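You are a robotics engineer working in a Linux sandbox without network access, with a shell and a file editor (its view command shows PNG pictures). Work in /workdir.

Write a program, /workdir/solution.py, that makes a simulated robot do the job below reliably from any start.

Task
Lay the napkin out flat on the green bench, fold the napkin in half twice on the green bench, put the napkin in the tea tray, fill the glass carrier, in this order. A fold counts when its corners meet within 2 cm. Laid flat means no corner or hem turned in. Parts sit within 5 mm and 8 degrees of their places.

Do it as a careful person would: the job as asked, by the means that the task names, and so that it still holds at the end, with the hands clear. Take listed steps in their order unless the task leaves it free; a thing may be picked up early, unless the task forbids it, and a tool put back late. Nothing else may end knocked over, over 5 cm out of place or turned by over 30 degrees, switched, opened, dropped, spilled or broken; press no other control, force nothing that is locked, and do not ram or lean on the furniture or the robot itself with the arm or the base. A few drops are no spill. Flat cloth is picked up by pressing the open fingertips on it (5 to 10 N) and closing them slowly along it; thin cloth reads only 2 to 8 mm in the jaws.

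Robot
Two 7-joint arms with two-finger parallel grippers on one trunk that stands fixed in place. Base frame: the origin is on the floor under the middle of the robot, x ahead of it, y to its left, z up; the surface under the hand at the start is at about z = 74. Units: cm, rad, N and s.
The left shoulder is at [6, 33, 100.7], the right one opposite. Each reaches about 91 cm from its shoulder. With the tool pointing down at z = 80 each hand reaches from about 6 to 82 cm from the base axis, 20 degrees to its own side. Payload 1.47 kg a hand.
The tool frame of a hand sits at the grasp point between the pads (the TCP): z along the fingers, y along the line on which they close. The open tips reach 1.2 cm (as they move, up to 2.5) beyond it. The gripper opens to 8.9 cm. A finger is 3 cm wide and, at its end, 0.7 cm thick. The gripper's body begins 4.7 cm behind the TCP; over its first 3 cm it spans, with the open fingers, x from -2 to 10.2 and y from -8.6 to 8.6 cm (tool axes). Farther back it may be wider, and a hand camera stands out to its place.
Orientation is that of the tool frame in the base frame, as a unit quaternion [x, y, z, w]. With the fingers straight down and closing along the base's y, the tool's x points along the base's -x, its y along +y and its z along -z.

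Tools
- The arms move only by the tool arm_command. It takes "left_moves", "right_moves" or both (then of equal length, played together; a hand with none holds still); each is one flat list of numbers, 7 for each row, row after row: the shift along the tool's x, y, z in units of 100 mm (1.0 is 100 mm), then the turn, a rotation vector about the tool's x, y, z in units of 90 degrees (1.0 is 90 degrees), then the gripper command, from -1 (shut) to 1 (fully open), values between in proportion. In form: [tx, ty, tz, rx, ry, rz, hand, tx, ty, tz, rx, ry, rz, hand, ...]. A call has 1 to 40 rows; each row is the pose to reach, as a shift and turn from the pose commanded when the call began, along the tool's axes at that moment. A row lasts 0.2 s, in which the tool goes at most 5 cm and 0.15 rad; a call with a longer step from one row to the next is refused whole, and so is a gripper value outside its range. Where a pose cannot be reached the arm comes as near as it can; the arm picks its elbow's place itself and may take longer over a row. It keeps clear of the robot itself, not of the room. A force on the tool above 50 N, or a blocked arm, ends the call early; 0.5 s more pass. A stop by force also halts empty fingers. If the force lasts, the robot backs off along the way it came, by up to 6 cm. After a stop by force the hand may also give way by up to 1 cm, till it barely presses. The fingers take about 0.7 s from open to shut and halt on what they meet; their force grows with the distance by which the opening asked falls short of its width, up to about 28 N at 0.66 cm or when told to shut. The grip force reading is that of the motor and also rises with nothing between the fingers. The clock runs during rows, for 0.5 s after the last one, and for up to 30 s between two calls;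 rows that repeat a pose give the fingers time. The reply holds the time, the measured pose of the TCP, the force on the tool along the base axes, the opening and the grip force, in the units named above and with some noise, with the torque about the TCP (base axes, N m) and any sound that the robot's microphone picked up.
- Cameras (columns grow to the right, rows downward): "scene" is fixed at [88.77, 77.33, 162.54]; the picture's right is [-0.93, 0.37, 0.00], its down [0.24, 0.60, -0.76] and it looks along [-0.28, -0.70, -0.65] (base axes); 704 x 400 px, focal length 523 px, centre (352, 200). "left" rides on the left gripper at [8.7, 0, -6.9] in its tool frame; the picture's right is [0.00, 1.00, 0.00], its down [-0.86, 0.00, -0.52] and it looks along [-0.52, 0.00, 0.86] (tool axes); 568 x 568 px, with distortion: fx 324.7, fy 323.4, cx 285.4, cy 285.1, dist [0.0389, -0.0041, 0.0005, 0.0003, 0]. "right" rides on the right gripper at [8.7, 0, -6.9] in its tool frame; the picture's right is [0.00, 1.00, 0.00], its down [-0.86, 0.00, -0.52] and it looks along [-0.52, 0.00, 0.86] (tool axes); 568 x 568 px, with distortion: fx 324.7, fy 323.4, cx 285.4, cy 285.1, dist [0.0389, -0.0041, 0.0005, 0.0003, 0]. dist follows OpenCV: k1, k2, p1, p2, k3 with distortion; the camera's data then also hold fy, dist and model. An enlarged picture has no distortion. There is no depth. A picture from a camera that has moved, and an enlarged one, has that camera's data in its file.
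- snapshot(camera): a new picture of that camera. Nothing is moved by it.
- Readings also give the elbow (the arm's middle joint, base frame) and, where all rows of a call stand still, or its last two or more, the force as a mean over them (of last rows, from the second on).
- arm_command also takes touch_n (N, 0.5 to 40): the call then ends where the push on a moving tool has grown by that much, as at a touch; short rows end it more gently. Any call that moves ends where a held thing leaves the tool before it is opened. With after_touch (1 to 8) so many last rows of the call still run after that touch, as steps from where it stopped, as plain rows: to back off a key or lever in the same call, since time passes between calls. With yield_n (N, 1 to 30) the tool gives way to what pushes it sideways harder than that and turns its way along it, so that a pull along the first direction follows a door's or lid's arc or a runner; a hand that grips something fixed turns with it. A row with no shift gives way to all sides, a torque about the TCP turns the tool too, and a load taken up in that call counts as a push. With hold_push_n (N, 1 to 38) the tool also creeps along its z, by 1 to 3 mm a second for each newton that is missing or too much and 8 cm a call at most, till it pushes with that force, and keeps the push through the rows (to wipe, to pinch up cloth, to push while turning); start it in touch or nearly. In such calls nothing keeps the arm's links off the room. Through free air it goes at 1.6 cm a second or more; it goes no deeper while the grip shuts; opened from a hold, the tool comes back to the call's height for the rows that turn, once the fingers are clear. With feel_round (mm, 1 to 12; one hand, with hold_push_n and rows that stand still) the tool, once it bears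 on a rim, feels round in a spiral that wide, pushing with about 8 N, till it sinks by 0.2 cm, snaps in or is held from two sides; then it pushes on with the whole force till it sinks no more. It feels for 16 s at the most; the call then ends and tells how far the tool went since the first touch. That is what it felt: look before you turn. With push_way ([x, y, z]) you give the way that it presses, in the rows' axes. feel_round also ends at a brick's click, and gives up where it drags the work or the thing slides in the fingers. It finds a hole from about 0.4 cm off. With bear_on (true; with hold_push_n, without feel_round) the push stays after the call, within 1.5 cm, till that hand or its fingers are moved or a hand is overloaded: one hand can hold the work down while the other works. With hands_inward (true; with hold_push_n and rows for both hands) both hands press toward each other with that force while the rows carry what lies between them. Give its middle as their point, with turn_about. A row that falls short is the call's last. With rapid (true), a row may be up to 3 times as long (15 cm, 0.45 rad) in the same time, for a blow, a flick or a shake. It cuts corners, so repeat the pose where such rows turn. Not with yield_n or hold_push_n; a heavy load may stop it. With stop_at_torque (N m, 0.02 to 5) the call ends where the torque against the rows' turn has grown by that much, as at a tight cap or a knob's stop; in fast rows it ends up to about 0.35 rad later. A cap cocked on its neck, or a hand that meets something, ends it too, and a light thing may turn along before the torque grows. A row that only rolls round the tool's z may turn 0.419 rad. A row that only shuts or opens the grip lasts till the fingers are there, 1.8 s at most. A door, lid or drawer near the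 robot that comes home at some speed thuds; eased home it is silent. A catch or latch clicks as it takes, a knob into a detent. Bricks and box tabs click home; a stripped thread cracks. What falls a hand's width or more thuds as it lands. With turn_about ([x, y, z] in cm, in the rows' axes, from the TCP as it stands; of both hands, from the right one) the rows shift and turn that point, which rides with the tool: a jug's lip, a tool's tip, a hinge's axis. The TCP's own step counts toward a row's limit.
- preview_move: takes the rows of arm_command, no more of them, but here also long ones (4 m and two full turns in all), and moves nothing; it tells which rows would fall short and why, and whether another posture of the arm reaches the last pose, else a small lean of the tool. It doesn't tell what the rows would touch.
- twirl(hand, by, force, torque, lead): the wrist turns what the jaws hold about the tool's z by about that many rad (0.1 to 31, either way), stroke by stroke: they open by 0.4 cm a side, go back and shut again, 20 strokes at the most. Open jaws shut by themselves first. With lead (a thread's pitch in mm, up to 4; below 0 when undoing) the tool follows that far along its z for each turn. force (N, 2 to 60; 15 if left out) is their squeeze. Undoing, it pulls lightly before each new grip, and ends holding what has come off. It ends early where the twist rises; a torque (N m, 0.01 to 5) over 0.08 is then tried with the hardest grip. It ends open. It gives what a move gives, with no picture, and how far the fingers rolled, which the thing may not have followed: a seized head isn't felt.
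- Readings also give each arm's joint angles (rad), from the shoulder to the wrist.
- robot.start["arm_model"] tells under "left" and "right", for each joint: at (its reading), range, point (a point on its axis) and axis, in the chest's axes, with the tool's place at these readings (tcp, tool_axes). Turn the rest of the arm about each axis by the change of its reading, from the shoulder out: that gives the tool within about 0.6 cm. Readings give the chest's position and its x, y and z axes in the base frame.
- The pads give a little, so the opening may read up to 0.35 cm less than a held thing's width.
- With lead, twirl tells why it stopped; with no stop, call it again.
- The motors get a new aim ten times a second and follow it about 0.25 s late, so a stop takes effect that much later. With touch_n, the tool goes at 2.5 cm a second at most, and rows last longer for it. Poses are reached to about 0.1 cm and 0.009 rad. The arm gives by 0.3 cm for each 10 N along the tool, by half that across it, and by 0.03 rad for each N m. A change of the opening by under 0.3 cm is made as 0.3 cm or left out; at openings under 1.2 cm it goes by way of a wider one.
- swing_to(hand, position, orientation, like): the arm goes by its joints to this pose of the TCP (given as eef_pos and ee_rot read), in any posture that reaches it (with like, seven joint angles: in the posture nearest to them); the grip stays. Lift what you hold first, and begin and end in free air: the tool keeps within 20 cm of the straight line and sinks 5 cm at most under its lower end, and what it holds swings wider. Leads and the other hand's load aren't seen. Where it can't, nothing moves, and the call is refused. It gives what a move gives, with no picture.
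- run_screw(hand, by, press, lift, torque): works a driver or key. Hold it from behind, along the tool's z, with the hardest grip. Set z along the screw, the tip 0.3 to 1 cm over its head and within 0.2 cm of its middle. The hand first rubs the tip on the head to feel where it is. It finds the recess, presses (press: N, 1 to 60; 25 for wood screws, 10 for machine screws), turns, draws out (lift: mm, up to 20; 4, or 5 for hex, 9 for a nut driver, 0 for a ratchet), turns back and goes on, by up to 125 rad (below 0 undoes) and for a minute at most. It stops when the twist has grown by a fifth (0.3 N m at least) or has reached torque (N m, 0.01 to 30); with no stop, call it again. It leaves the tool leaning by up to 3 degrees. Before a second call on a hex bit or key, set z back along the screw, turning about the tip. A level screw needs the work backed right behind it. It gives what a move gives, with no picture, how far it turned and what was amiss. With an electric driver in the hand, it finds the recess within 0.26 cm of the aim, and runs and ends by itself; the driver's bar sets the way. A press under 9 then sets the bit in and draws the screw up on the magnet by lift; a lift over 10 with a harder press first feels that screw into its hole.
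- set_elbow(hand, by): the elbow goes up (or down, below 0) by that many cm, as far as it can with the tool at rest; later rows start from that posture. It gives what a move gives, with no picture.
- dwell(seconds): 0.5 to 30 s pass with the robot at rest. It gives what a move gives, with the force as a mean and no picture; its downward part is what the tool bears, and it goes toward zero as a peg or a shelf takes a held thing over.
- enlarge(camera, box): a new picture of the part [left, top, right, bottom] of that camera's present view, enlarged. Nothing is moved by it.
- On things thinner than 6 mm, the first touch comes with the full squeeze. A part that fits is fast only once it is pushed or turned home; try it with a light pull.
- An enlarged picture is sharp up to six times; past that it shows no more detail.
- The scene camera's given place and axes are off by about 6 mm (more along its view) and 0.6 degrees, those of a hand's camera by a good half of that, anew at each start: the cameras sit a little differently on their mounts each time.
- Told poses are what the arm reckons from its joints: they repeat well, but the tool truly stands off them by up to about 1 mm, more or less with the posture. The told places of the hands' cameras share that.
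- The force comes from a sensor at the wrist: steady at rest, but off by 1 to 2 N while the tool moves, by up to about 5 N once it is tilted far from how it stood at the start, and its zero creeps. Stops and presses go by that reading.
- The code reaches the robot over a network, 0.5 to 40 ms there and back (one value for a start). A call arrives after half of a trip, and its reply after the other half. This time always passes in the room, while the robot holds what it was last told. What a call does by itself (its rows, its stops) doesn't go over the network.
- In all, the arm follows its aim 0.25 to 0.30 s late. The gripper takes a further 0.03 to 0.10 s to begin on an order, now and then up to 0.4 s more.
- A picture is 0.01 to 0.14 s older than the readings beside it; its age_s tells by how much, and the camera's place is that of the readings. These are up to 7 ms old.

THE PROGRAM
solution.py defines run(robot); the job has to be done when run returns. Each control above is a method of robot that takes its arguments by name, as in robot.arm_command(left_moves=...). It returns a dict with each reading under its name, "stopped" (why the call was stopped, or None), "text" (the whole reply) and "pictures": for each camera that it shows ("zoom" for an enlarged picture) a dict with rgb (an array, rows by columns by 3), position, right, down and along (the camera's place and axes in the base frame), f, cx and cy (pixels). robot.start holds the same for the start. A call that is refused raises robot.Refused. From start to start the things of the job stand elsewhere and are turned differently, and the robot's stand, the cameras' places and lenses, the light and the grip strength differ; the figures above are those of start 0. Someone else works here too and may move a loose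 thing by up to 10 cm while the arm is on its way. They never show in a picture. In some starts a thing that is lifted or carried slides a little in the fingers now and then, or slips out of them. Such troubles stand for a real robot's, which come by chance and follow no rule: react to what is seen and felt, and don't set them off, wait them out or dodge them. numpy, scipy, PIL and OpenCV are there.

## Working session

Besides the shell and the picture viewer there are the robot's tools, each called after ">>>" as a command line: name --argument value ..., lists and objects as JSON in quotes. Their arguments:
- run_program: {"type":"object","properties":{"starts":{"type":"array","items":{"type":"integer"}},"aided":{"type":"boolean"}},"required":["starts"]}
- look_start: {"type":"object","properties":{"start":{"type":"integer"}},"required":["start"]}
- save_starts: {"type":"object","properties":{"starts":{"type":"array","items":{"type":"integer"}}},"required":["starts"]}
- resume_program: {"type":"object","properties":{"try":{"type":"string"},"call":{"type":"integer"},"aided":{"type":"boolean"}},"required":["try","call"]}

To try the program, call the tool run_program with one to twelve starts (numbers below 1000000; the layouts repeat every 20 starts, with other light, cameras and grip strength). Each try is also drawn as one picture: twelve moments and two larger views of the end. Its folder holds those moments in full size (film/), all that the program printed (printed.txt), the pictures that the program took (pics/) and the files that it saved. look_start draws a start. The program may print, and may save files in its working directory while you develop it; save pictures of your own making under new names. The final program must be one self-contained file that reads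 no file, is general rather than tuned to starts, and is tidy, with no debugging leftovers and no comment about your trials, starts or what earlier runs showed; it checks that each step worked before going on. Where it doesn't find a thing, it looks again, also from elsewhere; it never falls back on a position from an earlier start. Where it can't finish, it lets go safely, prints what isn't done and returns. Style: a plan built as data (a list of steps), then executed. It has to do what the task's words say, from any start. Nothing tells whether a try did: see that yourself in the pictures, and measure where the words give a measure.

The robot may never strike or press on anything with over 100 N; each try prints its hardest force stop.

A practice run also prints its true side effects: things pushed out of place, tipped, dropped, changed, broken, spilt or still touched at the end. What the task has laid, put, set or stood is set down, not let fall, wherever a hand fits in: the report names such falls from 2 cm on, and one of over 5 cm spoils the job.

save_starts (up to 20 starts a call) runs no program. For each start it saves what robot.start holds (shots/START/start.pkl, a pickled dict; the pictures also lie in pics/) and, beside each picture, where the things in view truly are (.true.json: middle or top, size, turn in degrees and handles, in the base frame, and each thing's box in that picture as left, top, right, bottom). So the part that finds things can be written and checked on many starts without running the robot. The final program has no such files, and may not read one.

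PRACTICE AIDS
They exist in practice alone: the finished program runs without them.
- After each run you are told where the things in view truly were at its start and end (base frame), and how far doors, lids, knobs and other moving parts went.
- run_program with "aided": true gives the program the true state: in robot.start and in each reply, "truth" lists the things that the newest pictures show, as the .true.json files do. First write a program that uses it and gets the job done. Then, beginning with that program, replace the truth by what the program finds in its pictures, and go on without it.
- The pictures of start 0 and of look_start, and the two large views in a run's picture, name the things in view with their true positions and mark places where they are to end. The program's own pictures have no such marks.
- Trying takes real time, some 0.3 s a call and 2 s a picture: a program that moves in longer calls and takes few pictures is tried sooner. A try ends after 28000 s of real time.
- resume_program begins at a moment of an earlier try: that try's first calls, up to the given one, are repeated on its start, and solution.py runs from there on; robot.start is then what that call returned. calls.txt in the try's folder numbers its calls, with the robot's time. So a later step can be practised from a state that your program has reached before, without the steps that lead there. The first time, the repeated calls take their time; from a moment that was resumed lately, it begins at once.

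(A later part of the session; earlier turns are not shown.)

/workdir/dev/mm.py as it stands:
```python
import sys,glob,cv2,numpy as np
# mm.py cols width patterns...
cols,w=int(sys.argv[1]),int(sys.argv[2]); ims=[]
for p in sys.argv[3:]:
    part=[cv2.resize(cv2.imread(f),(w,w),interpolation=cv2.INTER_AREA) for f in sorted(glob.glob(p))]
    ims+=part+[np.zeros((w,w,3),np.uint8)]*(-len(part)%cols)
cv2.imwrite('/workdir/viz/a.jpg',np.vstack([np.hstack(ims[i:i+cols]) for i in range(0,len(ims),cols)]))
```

>>> run_program --starts '[122,125,127,128,129,131,132,134,136,137,139,140]' --aided true

```text
start 122: the program ran to its end; ended at 355 s after 195 calls; force stops 0; side effects: none; picture: runs/076_start122/film.png
truly, at the start (base frame, cm): napkin middle [47.0, -15.0, 76.1], its own corners [[48.4, -13.5, 74.1], [37.5, -20.2, 74.6], [41.4, -12.5, 75.2], [48.2, -17.6, 78.9]], 17% lying open; green bench top [64.8, -14.8, 74.0], turned -90.0 degrees; tea tray top [45.1, -46.6, 74.4], turned -67.0 degrees; glass carrier middle [56.8, 14.6, 80.7], turned -85.0 degrees; chai glass middle [32.3, 6.2, 78.0], turned -96.0 degrees; chai glass middle [34.0, 17.1, 78.0], turned -95.0 degrees; chai glass middle [43.5, 7.2, 78.0], turned -101.0 degrees; chai glass middle [43.8, 18.7, 78.0], turned -74.0 degrees; tea tray middle [45.1, -46.6, 75.1], turned -67.0 degrees
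truly, at the end (base frame, cm): napkin middle [39.9, -16.4, 74.5], its own corners [[43.8, -6.4, 74.1], [44.7, -8.3, 74.1], [47.6, -7.0, 74.1], [47.5, -6.2, 74.1]], 27% lying open; green bench top [64.8, -14.8, 74.0], turned -90.0 degrees; tea tray top [45.1, -46.6, 74.4], turned -67.0 degrees; glass carrier middle [56.8, 14.6, 80.7], turned -85.0 degrees; chai glass middle [46.2, 40.1, 78.0], turned -96.0 degrees; chai glass middle [34.0, 17.1, 78.0], turned -95.0 degrees; chai glass middle [47.3, 29.1, 78.0], turned -97.0 degrees; chai glass middle [43.8, 18.7, 78.0], turned -74.0 degrees; tea tray middle [45.1, -46.6, 75.1], turned -67.0 degrees

start 125: the program ran to its end; ended at 440 s after 230 calls; force stops 0; side effects: napkin is still touched; picture: runs/076_start125/film.png
truly, at the start (base frame, cm): napkin middle [47.0, -15.0, 76.1], its own corners [[48.4, -13.5, 74.1], [37.5, -20.2, 74.6], [41.4, -12.5, 75.2], [48.2, -17.6, 78.9]], 17% lying open; green bench top [64.8, -14.8, 74.0], turned -90.0 degrees; tea tray top [47.3, -49.9, 74.4], turned -89.0 degrees; glass carrier middle [54.3, 12.6, 80.7], turned -93.0 degrees; chai glass middle [34.7, 9.8, 78.0], turned -86.0 degrees; chai glass middle [34.6, 17.8, 78.0], turned -95.0 degrees; chai glass middle [42.7, 9.9, 78.0], turned -94.0 degrees; chai glass middle [42.1, 19.0, 78.0], turned -93.0 degrees; tea tray middle [47.3, -49.9, 75.1], turned -89.0 degrees
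truly, at the end (base frame, cm): napkin middle [49.4, -15.5, 74.3], its own corners [[66.5, -29.6, 74.1], [34.8, -30.8, 74.3], [33.3, 1.4, 74.1], [64.2, -3.9, 74.1]], 89% lying open; green bench top [64.8, -14.8, 74.0], turned -90.0 degrees; tea tray top [47.3, -49.9, 74.4], turned -89.0 degrees; glass carrier middle [54.3, 12.6, 80.7], turned -93.0 degrees; chai glass middle [48.8, 27.8, 78.0], turned -86.0 degrees; chai glass middle [34.6, 17.8, 78.0], turned -95.0 degrees; chai glass middle [60.8, 28.0, 78.0], turned -94.0 degrees; chai glass middle [42.1, 19.0, 78.0], turned -93.0 degrees; tea tray middle [47.3, -49.9, 75.1], turned -89.0 degrees

start 127: the program ran to its end; ended at 438 s after 243 calls; force stops 0; side effects: napkin is still touched; picture: runs/076_start127/film.png
truly, at the start (base frame, cm): napkin middle [42.0, -30.0, 76.1], its own corners [[43.4, -28.5, 74.1], [32.5, -35.2, 74.6], [36.4, -27.5, 75.2], [43.2, -32.6, 78.9]], 17% lying open; green bench top [59.8, -29.8, 74.0], turned -90.0 degrees; tea tray top [42.1, -59.7, 74.4], turned -106.0 degrees; glass carrier middle [49.5, 2.2, 80.7], turned -99.0 degrees; chai glass middle [27.9, -7.4, 78.0], turned -107.0 degrees; chai glass middle [27.3, 3.4, 78.0], turned -85.0 degrees; chai glass middle [36.2, -7.2, 78.0], turned -96.0 degrees; chai glass middle [35.8, 3.1, 78.0], turned -87.0 degrees; tea tray middle [42.1, -59.7, 75.1], turned -106.0 degrees
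truly, at the end (base frame, cm): napkin middle [49.2, -23.9, 74.1], its own corners [[32.4, -8.0, 74.1], [32.8, -38.8, 74.1], [65.9, -39.7, 74.3], [64.7, -7.0, 74.1]], 94% lying open; green bench top [59.8, -29.8, 74.0], turned -90.0 degrees; tea tray top [42.1, -59.7, 74.4], turned -106.0 degrees; glass carrier middle [49.5, 2.2, 80.7], turned -99.0 degrees; chai glass middle [51.7, 26.5, 78.0], turned -107.0 degrees; chai glass middle [27.3, 3.4, 78.0], turned -85.0 degrees; chai glass middle [44.0, 18.4, 78.0], turned -96.0 degrees; chai glass middle [35.8, 3.1, 78.0], turned -87.0 degrees; tea tray middle [42.1, -59.7, 75.1], turned -106.0 degrees

start 128: the program ran to its end; ended at 516 s after 291 calls; force stops 0; side effects: none; picture: runs/076_start128/film.png
truly, at the start (base frame, cm): napkin middle [42.0, -20.0, 76.1], its own corners [[43.4, -18.5, 74.1], [32.5, -25.2, 74.6], [36.4, -17.5, 75.2], [43.2, -22.6, 78.9]], 17% lying open; green bench top [59.8, -19.8, 74.0], turned -90.0 degrees; tea tray top [40.8, -49.7, 74.4], turned -88.0 degrees; glass carrier middle [51.5, 6.3, 80.7], turned -108.0 degrees; chai glass middle [26.7, 2.4, 78.0], turned -63.0 degrees; chai glass middle [26.6, 14.2, 78.0], turned -68.0 degrees; chai glass middle [36.2, 1.6, 78.0], turned -100.0 degrees; chai glass middle [37.9, 13.0, 78.0], turned -68.0 degrees; tea tray middle [40.8, -49.7, 75.1], turned -88.0 degrees
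truly, at the end (base frame, cm): napkin middle [41.4, -52.3, 75.0], its own corners [[48.5, -43.2, 74.5], [48.3, -46.1, 74.5], [49.5, -43.9, 74.8], [49.1, -44.4, 74.5]], 26% lying open; green bench top [59.8, -19.8, 74.0], turned -90.0 degrees; tea tray top [40.9, -50.2, 74.4], turned -87.0 degrees; glass carrier middle [52.5, 9.1, 80.7], turned -108.0 degrees; chai glass middle [48.6, 32.2, 78.0], turned -64.0 degrees; chai glass middle [26.6, 14.2, 78.0], turned -68.0 degrees; chai glass middle [46.2, 21.6, 78.0], turned -100.0 degrees; chai glass middle [37.9, 13.0, 78.0], turned -68.0 degrees; tea tray middle [40.9, -50.2, 75.1], turned -87.0 degrees

start 129: the program ran to its end; ended at 411 s after 213 calls; force stops 0; side effects: none; picture: runs/076_start129/film.png
truly, at the start (base frame, cm): napkin middle [42.0, -25.0, 76.1], its own corners [[43.4, -23.5, 74.1], [32.5, -30.2, 74.6], [36.4, -22.5, 75.2], [43.2, -27.6, 78.9]], 17% lying open; green bench top [59.8, -24.8, 74.0], turned -90.0 degrees; tea tray top [42.1, -54.4, 74.4], turned -89.0 degrees; glass carrier middle [51.4, 2.5, 80.7], turned -54.0 degrees; chai glass middle [25.8, -1.6, 78.0], turned -100.0 degrees; chai glass middle [29.4, 10.1, 78.0], turned -112.0 degrees; chai glass middle [36.7, 0.2, 78.0], turned -89.0 degrees; chai glass middle [37.6, 7.6, 78.0], turned -95.0 degrees; tea tray middle [42.1, -54.4, 75.1], turned -89.0 degrees
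truly, at the end (base frame, cm): napkin middle [40.9, -23.9, 74.7], its own corners [[46.5, -14.2, 74.3], [48.9, -16.3, 74.1], [48.7, -18.2, 74.2], [49.2, -16.1, 74.1]], 26% lying open; green bench top [59.8, -24.8, 74.0], turned -90.0 degrees; tea tray top [42.1, -54.4, 74.4], turned -89.0 degrees; glass carrier middle [51.3, 5.2, 80.7], turned -54.0 degrees; chai glass middle [48.1, 26.5, 78.0], turned -95.0 degrees; chai glass middle [44.9, 16.3, 78.0], turned -89.0 degrees; chai glass middle [37.6, 7.6, 78.0], turned -95.0 degrees; tea tray middle [42.1, -54.4, 75.1], turned -89.0 degrees

start 131: the program ran to its end; ended at 453 s after 237 calls; force stops 0; side effects: none; picture: runs/076_start131/film.png
truly, at the start (base frame, cm): napkin middle [52.0, -20.0, 76.1], its own corners [[53.4, -18.5, 74.1], [42.5, -25.2, 74.6], [46.4, -17.5, 75.2], [53.2, -22.6, 78.9]], 17% lying open; green bench top [69.8, -19.8, 74.0], turned -90.0 degrees; tea tray top [52.5, -49.2, 74.4], turned -72.0 degrees; glass carrier middle [61.0, 7.8, 80.7], turned -94.0 degrees; chai glass middle [36.4, 4.3, 78.0], turned -89.0 degrees; chai glass middle [39.2, 13.4, 78.0], turned -114.0 degrees; chai glass middle [48.0, 4.0, 78.0], turned -78.0 degrees; chai glass middle [49.0, 12.0, 78.0], turned -85.0 degrees; tea tray middle [52.5, -49.2, 75.1], turned -72.0 degrees
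truly, at the end (base frame, cm): napkin middle [44.0, -16.1, 74.3], its own corners [[63.6, -2.3, 74.8], [32.0, 3.6, 74.1], [27.2, -27.6, 71.6], [49.0, -31.5, 74.3]], 85% lying open; green bench top [69.8, -19.8, 74.0], turned -90.0 degrees; tea tray top [52.5, -49.2, 74.4], turned -72.0 degrees; glass carrier middle [61.1, 11.7, 80.7], turned -94.0 degrees; chai glass middle [58.6, 26.3, 78.0], turned -89.0 degrees; chai glass middle [39.2, 13.4, 78.0], turned -114.0 degrees; chai glass middle [48.1, 24.1, 78.0], turned -82.0 degrees; chai glass middle [49.0, 12.0, 78.0], turned -85.0 degrees

start 132: the program ran to its end; ended at 399 s after 214 calls; force stops 0; side effects: none; picture: runs/076_start132/film.png
truly, at the start (base frame, cm): napkin middle [52.0, -15.0, 76.1], its own corners [[53.4, -13.5, 74.1], [42.5, -20.2, 74.6], [46.4, -12.5, 75.2], [53.2, -17.6, 78.9]], 17% lying open; green bench top [69.8, -14.8, 74.0], turned -90.0 degrees; tea tray top [55.2, -47.4, 74.4], turned -76.0 degrees; glass carrier middle [60.9, 11.6, 80.7], turned -62.0 degrees; chai glass middle [39.7, 8.3, 78.0], turned -87.0 degrees; chai glass middle [36.4, 20.5, 78.0], turned -66.0 degrees; chai glass middle [47.0, 9.2, 78.0], turned -87.0 degrees; chai glass middle [47.0, 20.0, 78.0], turned -84.0 degrees; tea tray middle [55.2, -47.4, 75.1], turned -76.0 degrees
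truly, at the end (base frame, cm): napkin middle [55.5, -48.5, 74.9], its own corners [[62.8, -38.7, 74.8], [62.8, -40.4, 74.5], [61.7, -40.1, 75.5], [61.9, -39.4, 74.9]], 25% lying open; green bench top [69.8, -14.8, 74.0], turned -90.0 degrees; tea tray top [55.0, -48.0, 74.4], turned -77.0 degrees; glass carrier middle [61.1, 13.8, 80.7], turned -62.0 degrees; chai glass middle [55.6, 26.6, 78.0], turned -87.0 degrees; chai glass middle [36.4, 20.5, 78.0], turned -66.0 degrees; chai glass middle [47.0, 33.3, 78.0], turned -88.0 degrees; chai glass middle [47.0, 20.0, 78.0], turned -84.0 degrees; tea tray middle [55.0, -48.0, 75.1], turned -77.0 degrees

start 134: the program ran to its end; ended at 442 s after 233 calls; force stops 0; side effects: none; picture: runs/076_start134/film.png
truly, at the start (base frame, cm): napkin middle [42.0, -30.0, 76.1], its own corners [[43.4, -28.6, 74.1], [32.5, -35.2, 74.6], [36.4, -27.6, 75.2], [43.2, -32.6, 78.9]], 17% lying open; green bench top [59.8, -29.8, 74.0], turned -90.0 degrees; tea tray top [43.7, -59.8, 74.4], turned -76.0 degrees; glass carrier middle [52.4, -0.7, 80.7], turned -105.0 degrees; chai glass middle [29.4, -7.1, 78.0], turned -82.0 degrees; chai glass middle [30.0, 5.5, 78.0], turned -89.0 degrees; chai glass middle [37.0, -5.5, 78.0], turned -87.0 degrees; chai glass middle [39.3, 4.5, 78.0], turned -74.0 degrees; tea tray middle [43.7, -59.8, 75.1], turned -76.0 degrees
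truly, at the end (base frame, cm): napkin middle [41.1, -29.5, 74.3], its own corners [[50.0, -22.2, 74.2], [48.1, -21.4, 74.2], [47.7, -19.8, 74.8], [48.4, -21.6, 74.1]], 29% lying open; green bench top [59.8, -29.8, 74.0], turned -90.0 degrees; tea tray top [43.7, -59.8, 74.4], turned -76.0 degrees; glass carrier middle [52.4, -0.7, 80.7], turned -105.0 degrees; chai glass middle [45.5, 26.7, 78.0], turned -82.0 degrees; chai glass middle [30.0, 5.5, 78.0], turned -89.0 degrees; chai glass middle [45.3, 14.7, 78.0], turned -87.0 degrees; chai glass middle [39.3, 4.5, 78.0], turned -74.0 degrees; tea tray middle [43.7, -59.8, 75.1], turned -76.0 degrees

start 136: the program ran to its end; ended at 445 s after 249 calls; force stops 0; side effects: napkin is still touched; picture: runs/076_start136/film.png
truly, at the start (base frame, cm): napkin middle [52.0, -15.0, 76.1], its own corners [[53.4, -13.5, 74.1], [42.5, -20.2, 74.6], [46.4, -12.5, 75.2], [53.2, -17.6, 78.9]], 17% lying open; green bench top [69.8, -14.8, 74.0], turned -90.0 degrees; tea tray top [55.4, -45.1, 74.4], turned -99.0 degrees; glass carrier middle [61.9, 11.5, 80.7], turned -93.0 degrees; chai glass middle [37.0, 8.6, 78.0], turned -109.0 degrees; chai glass middle [38.1, 18.2, 78.0], turned -80.0 degrees; chai glass middle [48.5, 8.9, 78.0], turned -88.0 degrees; chai glass middle [46.4, 18.3, 78.0], turned -89.0 degrees; tea tray middle [55.4, -45.1, 75.1], turned -99.0 degrees
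truly, at the end (base frame, cm): napkin middle [48.2, -12.4, 74.2], its own corners [[61.8, -31.9, 75.0], [64.7, -1.3, 74.1], [34.9, 5.4, 74.1], [31.3, -25.4, 74.1]], 95% lying open; green bench top [69.8, -14.8, 74.0], turned -90.0 degrees; tea tray top [55.2, -45.7, 74.4], turned -100.0 degrees; glass carrier middle [61.9, 11.5, 80.7], turned -93.0 degrees; chai glass middle [49.1, 28.5, 78.0], turned -109.0 degrees; chai glass middle [38.1, 18.2, 78.0], turned -80.0 degrees; chai glass middle [60.6, 27.2, 78.0], turned -88.0 degrees; chai glass middle [46.4, 18.3, 78.0], turned -89.0 degrees; tea tray middle [55.2, -45.7, 75.1], turned -100.0 degrees

start 137: the program ran to its end; ended at 433 s after 229 calls; force stops 0; side effects: none; picture: runs/076_start137/film.png
truly, at the start (base frame, cm): napkin middle [47.0, -15.0, 76.1], its own corners [[48.4, -13.5, 74.1], [37.5, -20.2, 74.6], [41.4, -12.5, 75.2], [48.2, -17.6, 78.9]], 17% lying open; green bench top [64.8, -14.8, 74.0], turned -90.0 degrees; tea tray top [47.5, -45.7, 74.4], turned -113.0 degrees; glass carrier middle [53.5, 11.9, 80.7], turned -92.0 degrees; chai glass middle [32.0, 8.5, 78.0], turned -93.0 degrees; chai glass middle [31.6, 19.5, 78.0], turned -90.0 degrees; chai glass middle [40.4, 7.6, 78.0], turned -89.0 degrees; chai glass middle [41.7, 19.9, 78.0], turned -86.0 degrees; tea tray middle [47.5, -45.7, 75.1], turned -113.0 degrees
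truly, at the end (base frame, cm): napkin middle [53.2, -9.1, 74.1], its own corners [[72.0, 6.5, 74.1], [39.9, 9.8, 74.1], [34.9, -23.3, 74.1], [67.7, -26.7, 74.2]], 97% lying open; green bench top [64.8, -14.8, 74.0], turned -90.0 degrees; tea tray top [47.5, -45.7, 74.4], turned -113.0 degrees; glass carrier middle [53.9, 14.8, 80.7], turned -92.0 degrees; chai glass middle [46.0, 38.3, 78.0], turned -92.0 degrees; chai glass middle [31.6, 19.5, 78.0], turned -90.0 degrees; chai glass middle [50.5, 27.6, 78.0], turned -88.0 degrees; chai glass middle [41.7, 19.9, 78.0], turned -86.0 degrees

start 139: the program ran to its end; ended at 468 s after 245 calls; force stops 0; side effects: none; picture: runs/076_start139/film.png
truly, at the start (base frame, cm): napkin middle [47.0, -30.0, 76.1], its own corners [[48.4, -28.6, 74.1], [37.5, -35.2, 74.6], [41.4, -27.6, 75.2], [48.2, -32.6, 78.9]], 17% lying open; green bench top [64.8, -29.8, 74.0], turned -90.0 degrees; tea tray top [47.9, -64.7, 74.4], turned -86.0 degrees; glass carrier middle [54.7, -3.3, 80.7], turned -78.0 degrees; chai glass middle [31.9, -6.6, 78.0], turned -82.0 degrees; chai glass middle [31.7, 4.0, 78.0], turned -64.0 degrees; chai glass middle [41.0, -8.7, 78.0], turned -113.0 degrees; chai glass middle [40.1, 0.1, 78.0], turned -88.0 degrees; tea tray middle [47.9, -64.7, 75.1], turned -86.0 degrees
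truly, at the end (base frame, cm): napkin middle [38.7, -31.6, 74.7], its own corners [[40.6, -19.2, 74.6], [39.8, -27.6, 74.0], [46.6, -23.6, 74.1], [46.6, -23.7, 74.2]], 30% lying open; green bench top [64.8, -29.8, 74.0], turned -90.0 degrees; tea tray top [47.9, -64.7, 74.4], turned -86.0 degrees; glass carrier middle [54.7, -3.3, 80.7], turned -78.0 degrees; chai glass middle [51.7, 11.5, 78.0], turned -83.0 degrees; chai glass middle [31.7, 4.0, 78.0], turned -64.0 degrees; chai glass middle [41.1, 11.2, 78.0], turned -113.0 degrees; chai glass middle [40.1, 0.1, 78.0], turned -88.0 degrees

start 140: the program ran to its end; ended at 459 s after 246 calls; force stops 0; side effects: none; picture: runs/076_start140/film.png
truly, at the start (base frame, cm): napkin middle [52.0, -20.0, 76.1], its own corners [[53.4, -18.5, 74.1], [42.5, -25.2, 74.6], [46.4, -17.5, 75.2], [53.2, -22.6, 78.9]], 17% lying open; green bench top [69.8, -19.8, 74.0], turned -90.0 degrees; tea tray top [52.7, -52.9, 74.4], turned -117.0 degrees; glass carrier middle [59.7, 10.3, 80.7], turned -94.0 degrees; chai glass middle [37.0, 4.2, 78.0], turned -87.0 degrees; chai glass middle [38.1, 15.0, 78.0], turned -108.0 degrees; chai glass middle [46.2, 1.4, 78.0], turned -57.0 degrees; chai glass middle [46.2, 10.1, 78.0], turned -86.0 degrees
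truly, at the end (base frame, cm): napkin middle [55.2, -47.4, 75.0], its own corners [[64.3, -51.0, 74.5], [66.9, -39.6, 74.1], [67.3, -40.1, 74.1], [63.0, -51.2, 74.6]], 34% lying open; green bench top [69.8, -19.8, 74.0], turned -90.0 degrees; tea tray top [52.7, -52.9, 74.4], turned -117.0 degrees; glass carrier middle [59.7, 10.3, 80.7], turned -94.0 degrees; chai glass middle [57.1, 26.3, 78.0], turned -87.0 degrees; chai glass middle [38.1, 15.0, 78.0], turned -108.0 degrees; chai glass middle [46.3, 23.5, 78.0], turned -56.0 degrees; chai glass middle [46.2, 10.1, 78.0], turned -86.0 degrees; tea tray middle [52.7, -52.9, 75.1], turned -117.0 degrees
```

```bash
cd /workdir; cat > dev/s2.py <<'EOF'
import sys,re,glob,ast
import numpy as np
for f in sorted(glob.glob('/workdir/runs/'+sys.argv[1]+'/log.txt')):
    out=[]
    for l in open(f):
        w=l.split(); t=w[0]
        if len(w)<2: continue
        if w[1]=='seen': out.append('[%s]'%w[-2])
        elif w[1]=='worst': out.append('e%.1f%s'%(float(w[-2]),'' if w[-1]=='True' else '?'))
        elif w[1]=='weave':
            s='s%.1f'%max(float(x) for x in re.findall(r'-?\d+\.\d*',l.split('corners')[1]))
            if s!=out[-1]: out.append(s)
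        elif w[1]=='skew': out.append('k%.1f'%float(w[2]))
        elif w[1]=='REMEDY': out.append({'lay_anew':'','unroll':'UNR','square_up':'SQ','unshear':'SH','draw_aside':'ASIDE','None':''}[w[2]]+('!' if w[3]=='2' else ''))
        elif w[1]=='holds': out.append('%s:%s%s'%(t,w[4],w[3].split('.')[0] if w[3]!='None' else ''))
        elif w[1]=='lifted' and min(ast.literal_eval(l.split('lifted ')[1]) or [1])<=0.1: out.append('miss'+l.split('lifted ')[1].strip().replace(' ',''))
        elif w[1]=='kite': out.append('kite')
        elif w[1]=='DONE': out.append('\n   %s FLAT'%t)
        elif w[1] in('fold1','fold2','tray') and 'pairs' in l: out.append('%s=%s'%(w[1],l.split('pairs [')[1].split()[1 if w[1]=='fold1' else 2].strip(']')))
        elif w[1] in('UNFOLD','FAIL','MOVED','STEP') and not (w[1]=='MOVED' and int(t)<70): out.append('\n   '+l.strip()[:90]+' ')
        elif w[1]=='!!': out.append('!!')
    print(f.split('/')[-2],re.sub(' +',' ',' '.join(out)).replace('] ',']'))
EOF
python3 dev/s2.py '076*'
```

```text
076_start122 [[[43.3,]!! [[[31.86,]!! [0.17]85:any kite [0.43]102:hem0 [0.95]e0.2? SQ [0.97]e2.1 UNR [0.99]e-0.0 s0.3 k-1.3 SH [0.98]e-0.1 s0.4 k0.3 
 181 FLAT fold1=3.58 
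 216 UNFOLD strip 216:hem-2 [0.99]e0.0 SQ [1.0]e-0.1 s0.4 k-0.9 SH [0.98]e-0.0 s0.3 k0.5 
 283 FLAT fold1=0.41 fold2=3.85
076_start125 [[34.56,]!! [[[42.64,]
 74 MOVED chai glass [60.8, 28.0, 78.0]1 call 37 !! [0.17]91:any kite [0.39]110:any180 kite [0.52]121:any180 [0.8]150:hem0 [0.96]e1.4 UNR [0.98]e0.1 SQ [1.0]e-0.1 s0.4 k-0.3 
 218 FLAT fold1=0.91 fold2=3.59 
 290 UNFOLD stack 302:hem0 !! kite [0.29][0.29]326:any kite [0.42]345:any0 [0.45]373:hem180 [0.89]404:hem0 miss[0.03,0.16][0.89]419:hem0 miss[0.0][0.88]
 433 FAIL the napkin did not come to lie flat 
076_start127 [[27.97,]!! [[[27.87,]!! [0.17]81:any kite [0.52]101:any180 kite [0.47]121:any180 [0.85]151:hem0 [0.85]160:hem0 [0.99]e0.2 SQ [0.99]e-0.0 s0.4 k1.4 SH [0.97]e-0.1 232:hem0 [0.98]e0.0 SQ [1.0]e0.1 s0.4 k1.1 SH [0.98]e0.0 302:hem180 miss[0.16,0.0][0.96]317:hem0 [0.98]e0.2 SQ [0.98]e0.1 355:hem0 [0.98]e0.1 SQ [0.98]e-0.0 s0.4 k0.8 SH [0.96]e0.0 422:hem180 miss[0.05,0.16][0.94]
 436 FAIL the napkin did not come to lie flat 
076_start128 [[[36.14,]!! [[[26.56,]
 73 MOVED chai glass [48.6, 32.2, 78.0]0 call 37 !! 
 92 MOVED glass carrier [52.5, 9.1, 80.7]0 call 44 [0.17]105:any kite [0.45]122:hem180 [0.48]132:hem180 miss[0.17,0.0][0.46]146:hem180 [0.99]e0.2 SQ [1.0]e0.1 s0.3 k-1.2 SH [0.98]e0.0 s0.3 k0.2 
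 212 FLAT fold1=3.58 
 250 UNFOLD strip [0.5]251:any0 [0.36]279:hem180 [0.36]291:hem180 [0.46]322:any0 [0.67]347:hem180 [0.95]e1.0 UNR [0.96]e0.5 SQ [0.98]e-0.2 s0.4 k-0.4 
 409 FLAT fold1=1.94 fold2=2.19 !! tray=2.91
076_start129 [[37.57,]!! [[[25.73,]
 75 MOVED chai glass [48.1, 26.5, 78.0]0 call 38 !! 
 95 MOVED glass carrier [51.3, 5.2, 80.7]0 call 44 [0.17]108:any kite [0.54]129:any180 kite [0.56]140:hem180 [0.96]e0.1 SQ [0.99]e0.0 ASIDE [0.99]e0.1 s0.3 k0.5 
 222 FLAT fold1=2.49 
 260 UNFOLD strip 260:hem0 [0.96]e1.1 UNR [0.99]e0.8 SQ [0.99]e0.7 s0.7 k0.2 
 328 FLAT fold1=2.89 fold2=4.57
076_start131 [[49.02,]!! [[[36.46,]
 75 MOVED chai glass [58.6, 26.3, 78.0]0 call 37 !! 
 96 MOVED glass carrier [61.1, 11.7, 80.7]0 call 43 [0.17]107:any kite [0.45]124:any0 kite [0.34]136:hem180 [0.99]e-0.1 SQ [1.0]e-0.0 s0.3 k0.3 
 194 FLAT fold1=1.36 fold2=2.74 tray=2.4 
 298 UNFOLD stack fold2=2.62 339:hem0 [0.78]368:hem180 [0.95]e1.1 UNR [0.97]e1.9 UNR [0.93]424:hem180 [0.85]
 453 FAIL the napkin did not come to lie flat 
076_start132 [[46.79,]!! [[[46.85,]
 89 MOVED chai glass [47.0, 33.3, 78.0]0 call 45 !! 
 107 MOVED glass carrier [61.1, 13.8, 80.7]0 call 51 [0.17]116:any kite [0.46]134:any180 kite [0.49]144:any180 [0.78]170:hem0 [0.96]e2.2 UNR [0.95]e2.2 UNR [0.93]e0.5 ASIDE [0.96][0.96]e-0.1 ASIDE [0.98]e0.7 SQ [0.99]e-0.1 s0.3 k-0.4 
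 298 FLAT fold1=1.27 fold2=1.71 tray=1.91
076_start134 [[29.68,]!! [[[29.49,]
 73 MOVED chai glass [45.6, 26.7, 78.0]0 call 39 !! [0.17]88:any kite [0.48]108:any178 kite [0.49]118:any178 [0.83]147:hem178 [0.86]175:hem178 [0.89]e1.0? UNR [0.92]e2.5? UNR [0.92]230:any-2 [0.45]267:hem178 [0.95]e0.8 ASIDE [0.98]e0.2 SQ [0.99]e0.3 s0.3 k1.3 SH [0.98]e0.4 s0.4 k-0.4 
 365 FLAT fold1=1.32 fold2=3.38
076_start136 [[[36.96,]!! [[[48.43,]
 93 MOVED chai glass [60.5, 27.2, 78.0]0 call 48 !! [0.17]108:any kite [0.58]124:hem172 [0.98]e1.9 UNR [0.98]160:hem-8 miss[0.04,0.19][0.93]177:hem-8 [0.99]e-0.0 SQ [1.0]e0.5 s0.5 k0.9 SH [0.99][0.99]e0.3 s0.4 k-0.1 
 245 FLAT fold1=0.73 fold2=3.72 
 322 UNFOLD stack miss[0.08]342:hem-8 [0.63][0.63]372:hem172 [0.95]e1.7 UNR [0.97]e1.8 UNR [0.97]e1.8 UNR! 429:hem172 miss[0.08,0.15][0.94]
 442 FAIL the napkin did not come to lie flat 
076_start137 [[[40.33,]!! [[[31.81,]
 74 MOVED chai glass [46.0, 38.3, 78.0]0 call 37 !! 
 94 MOVED glass carrier [53.9, 14.8, 80.7]0 call 43 [0.17]106:any kite [0.37]125:any178 kite [0.5]136:hem178 !! miss[0.0][0.49]148:hem178 [1.0]e0.1 SQ [1.0]e-0.0 s0.3 k0.9 SH [0.99]e0.0 s0.4 k-0.5 
 212 FLAT fold1=0.46 !! fold2=2.61 tray=2.26 
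 320 UNFOLD stack fold2=2.01 miss[0.0]372:hem-2 [0.93]e2.4 UNR [0.95]e0.9 UNR [0.97]e0.0 SQ 
 433 FAIL the napkin did not come to lie flat 
076_start139 [[[41.09,]!! [[[31.86,]
 75 MOVED chai glass [51.7, 11.4, 78.0]0 call 37 !! [0.17]92:any kite [0.46]110:hem180 [0.39]140:any0 [0.92]167:hem180 [0.95]e0.7 SQ [0.98]e0.2 s0.5 k-0.2 
 205 FLAT fold1=0.98 fold2=8.6 
 284 UNFOLD stack miss[0.0]302:hem0 [0.91]e2.6 UNR !! [0.99]e0.4 SQ [0.99]e0.3 s0.4 k1.1 SH [1.0]e0.2 s0.3 k-0.2 
 386 FLAT fold1=0.5 !! fold2=8.46
076_start140 [[[46.27,]
 85 MOVED chai glass [46.3, 23.5, 78.0]0 call 45 !! [[[37.04,]
 114 MOVED chai glass [57.1, 26.3, 78.0]0 call 55 !! [0.17]128:any kite [0.45]146:any180 kite [0.54]157:any180 [0.72]182:hem0 [0.97]212:hem0 [0.96]232:hem180 miss[0.15,0.0][0.93]245:hem0 !! [0.9]258:hem180 [0.91]270:hem0 [0.98]e1.1 UNR [0.99]e0.4 SQ [1.0]e0.4 s0.4 k0.7 SH [0.99]e0.4 s0.4 k-0.3 
 352 FLAT fold1=0.32 fold2=1.4 tray=12.25
```

```bash
cd /workdir && cat dev/f2.py; python3 dev/f1.py '076*'; python3 dev/f2.py '076*'; python3 dev/f3.py '076*' | cut -c1-220
```

```text
import sys,re,glob,numpy as np,ast
np.set_printoptions(precision=1,suppress=True,linewidth=200)
def C_of(l):
    m=re.search(r'\[\[.*?\]\]',l); return np.array(ast.literal_eval(m.group(0)))[:,:2]
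for d in sorted(sum([glob.glob(g) for g in sys.argv[1:]],[])):
    exp='';C1=None;way=-90;g='';sides=''
    try: L=open(d+'/log.txt').readlines()
    except: continue
    for l in L:
        w=l.split()
        if len(w)<2: continue
        if w[1]=='EXP': exp=re.sub(r'until: \S+|aside3: \S+|open3: \S+|tries: \S+|[{}:, ]','',l.split('EXP')[1]).strip()
        if 'hung way' in l: way=float(w[3])
        if w[1]=='fold1' and 'pairs' in l: C1=C_of(l)
        if w[1]=='shut': g=l.split('shut')[1].split('call')[0]
        if w[1] in('fold2','tray') and 'pairs' in l:
            C=C_of(l); u=np.array([np.cos(np.radians(way+180)),np.sin(np.radians(way+180))]); v=np.array([-u[1],u[0]]); A=np.array([u,v]).T
            P=(C-C.mean(0))@A
            f1=np.sort(np.linalg.norm(C1[:,None]-C1,axis=-1)[np.triu_indices(4,1)])[:2] if C1 is not None else ''
            print(d[5:],w[0],w[1],'f1',f1,'gap',l.split('pairs')[1].split()[-1].strip(']'),'along',P[:,0],'across',P[:,1],g,exp[:60])
```

```bash
cd /workdir && python3 dev/mm.py 6 300 'runs/076_*/d*_fold2.jpg' 'runs/076_*/d*_tray.jpg'; ls runs/076_*/d*_fold2.jpg runs/076_*/d*_tray.jpg | sed 's/runs.076_start//' | tr '\n' ' '
```

```text
122/d24_fold2.jpg 125/d18_fold2.jpg 128/d39_fold2.jpg 128/d42_tray.jpg 129/d24_fold2.jpg 131/d15_fold2.jpg 131/d18_tray.jpg 131/d21_fold2.jpg 132/d22_fold2.jpg 132/d25_tray.jpg 134/d29_fold2.jpg 136/d22_fold2.jpg 137/d18_fold2.jpg 137/d21_tray.jpg 137/d24_fold2.jpg 139/d18_fold2.jpg 139/d30_fold2.jpg 140/d31_fold2.jpg 140/d34_tray.jpg 
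```

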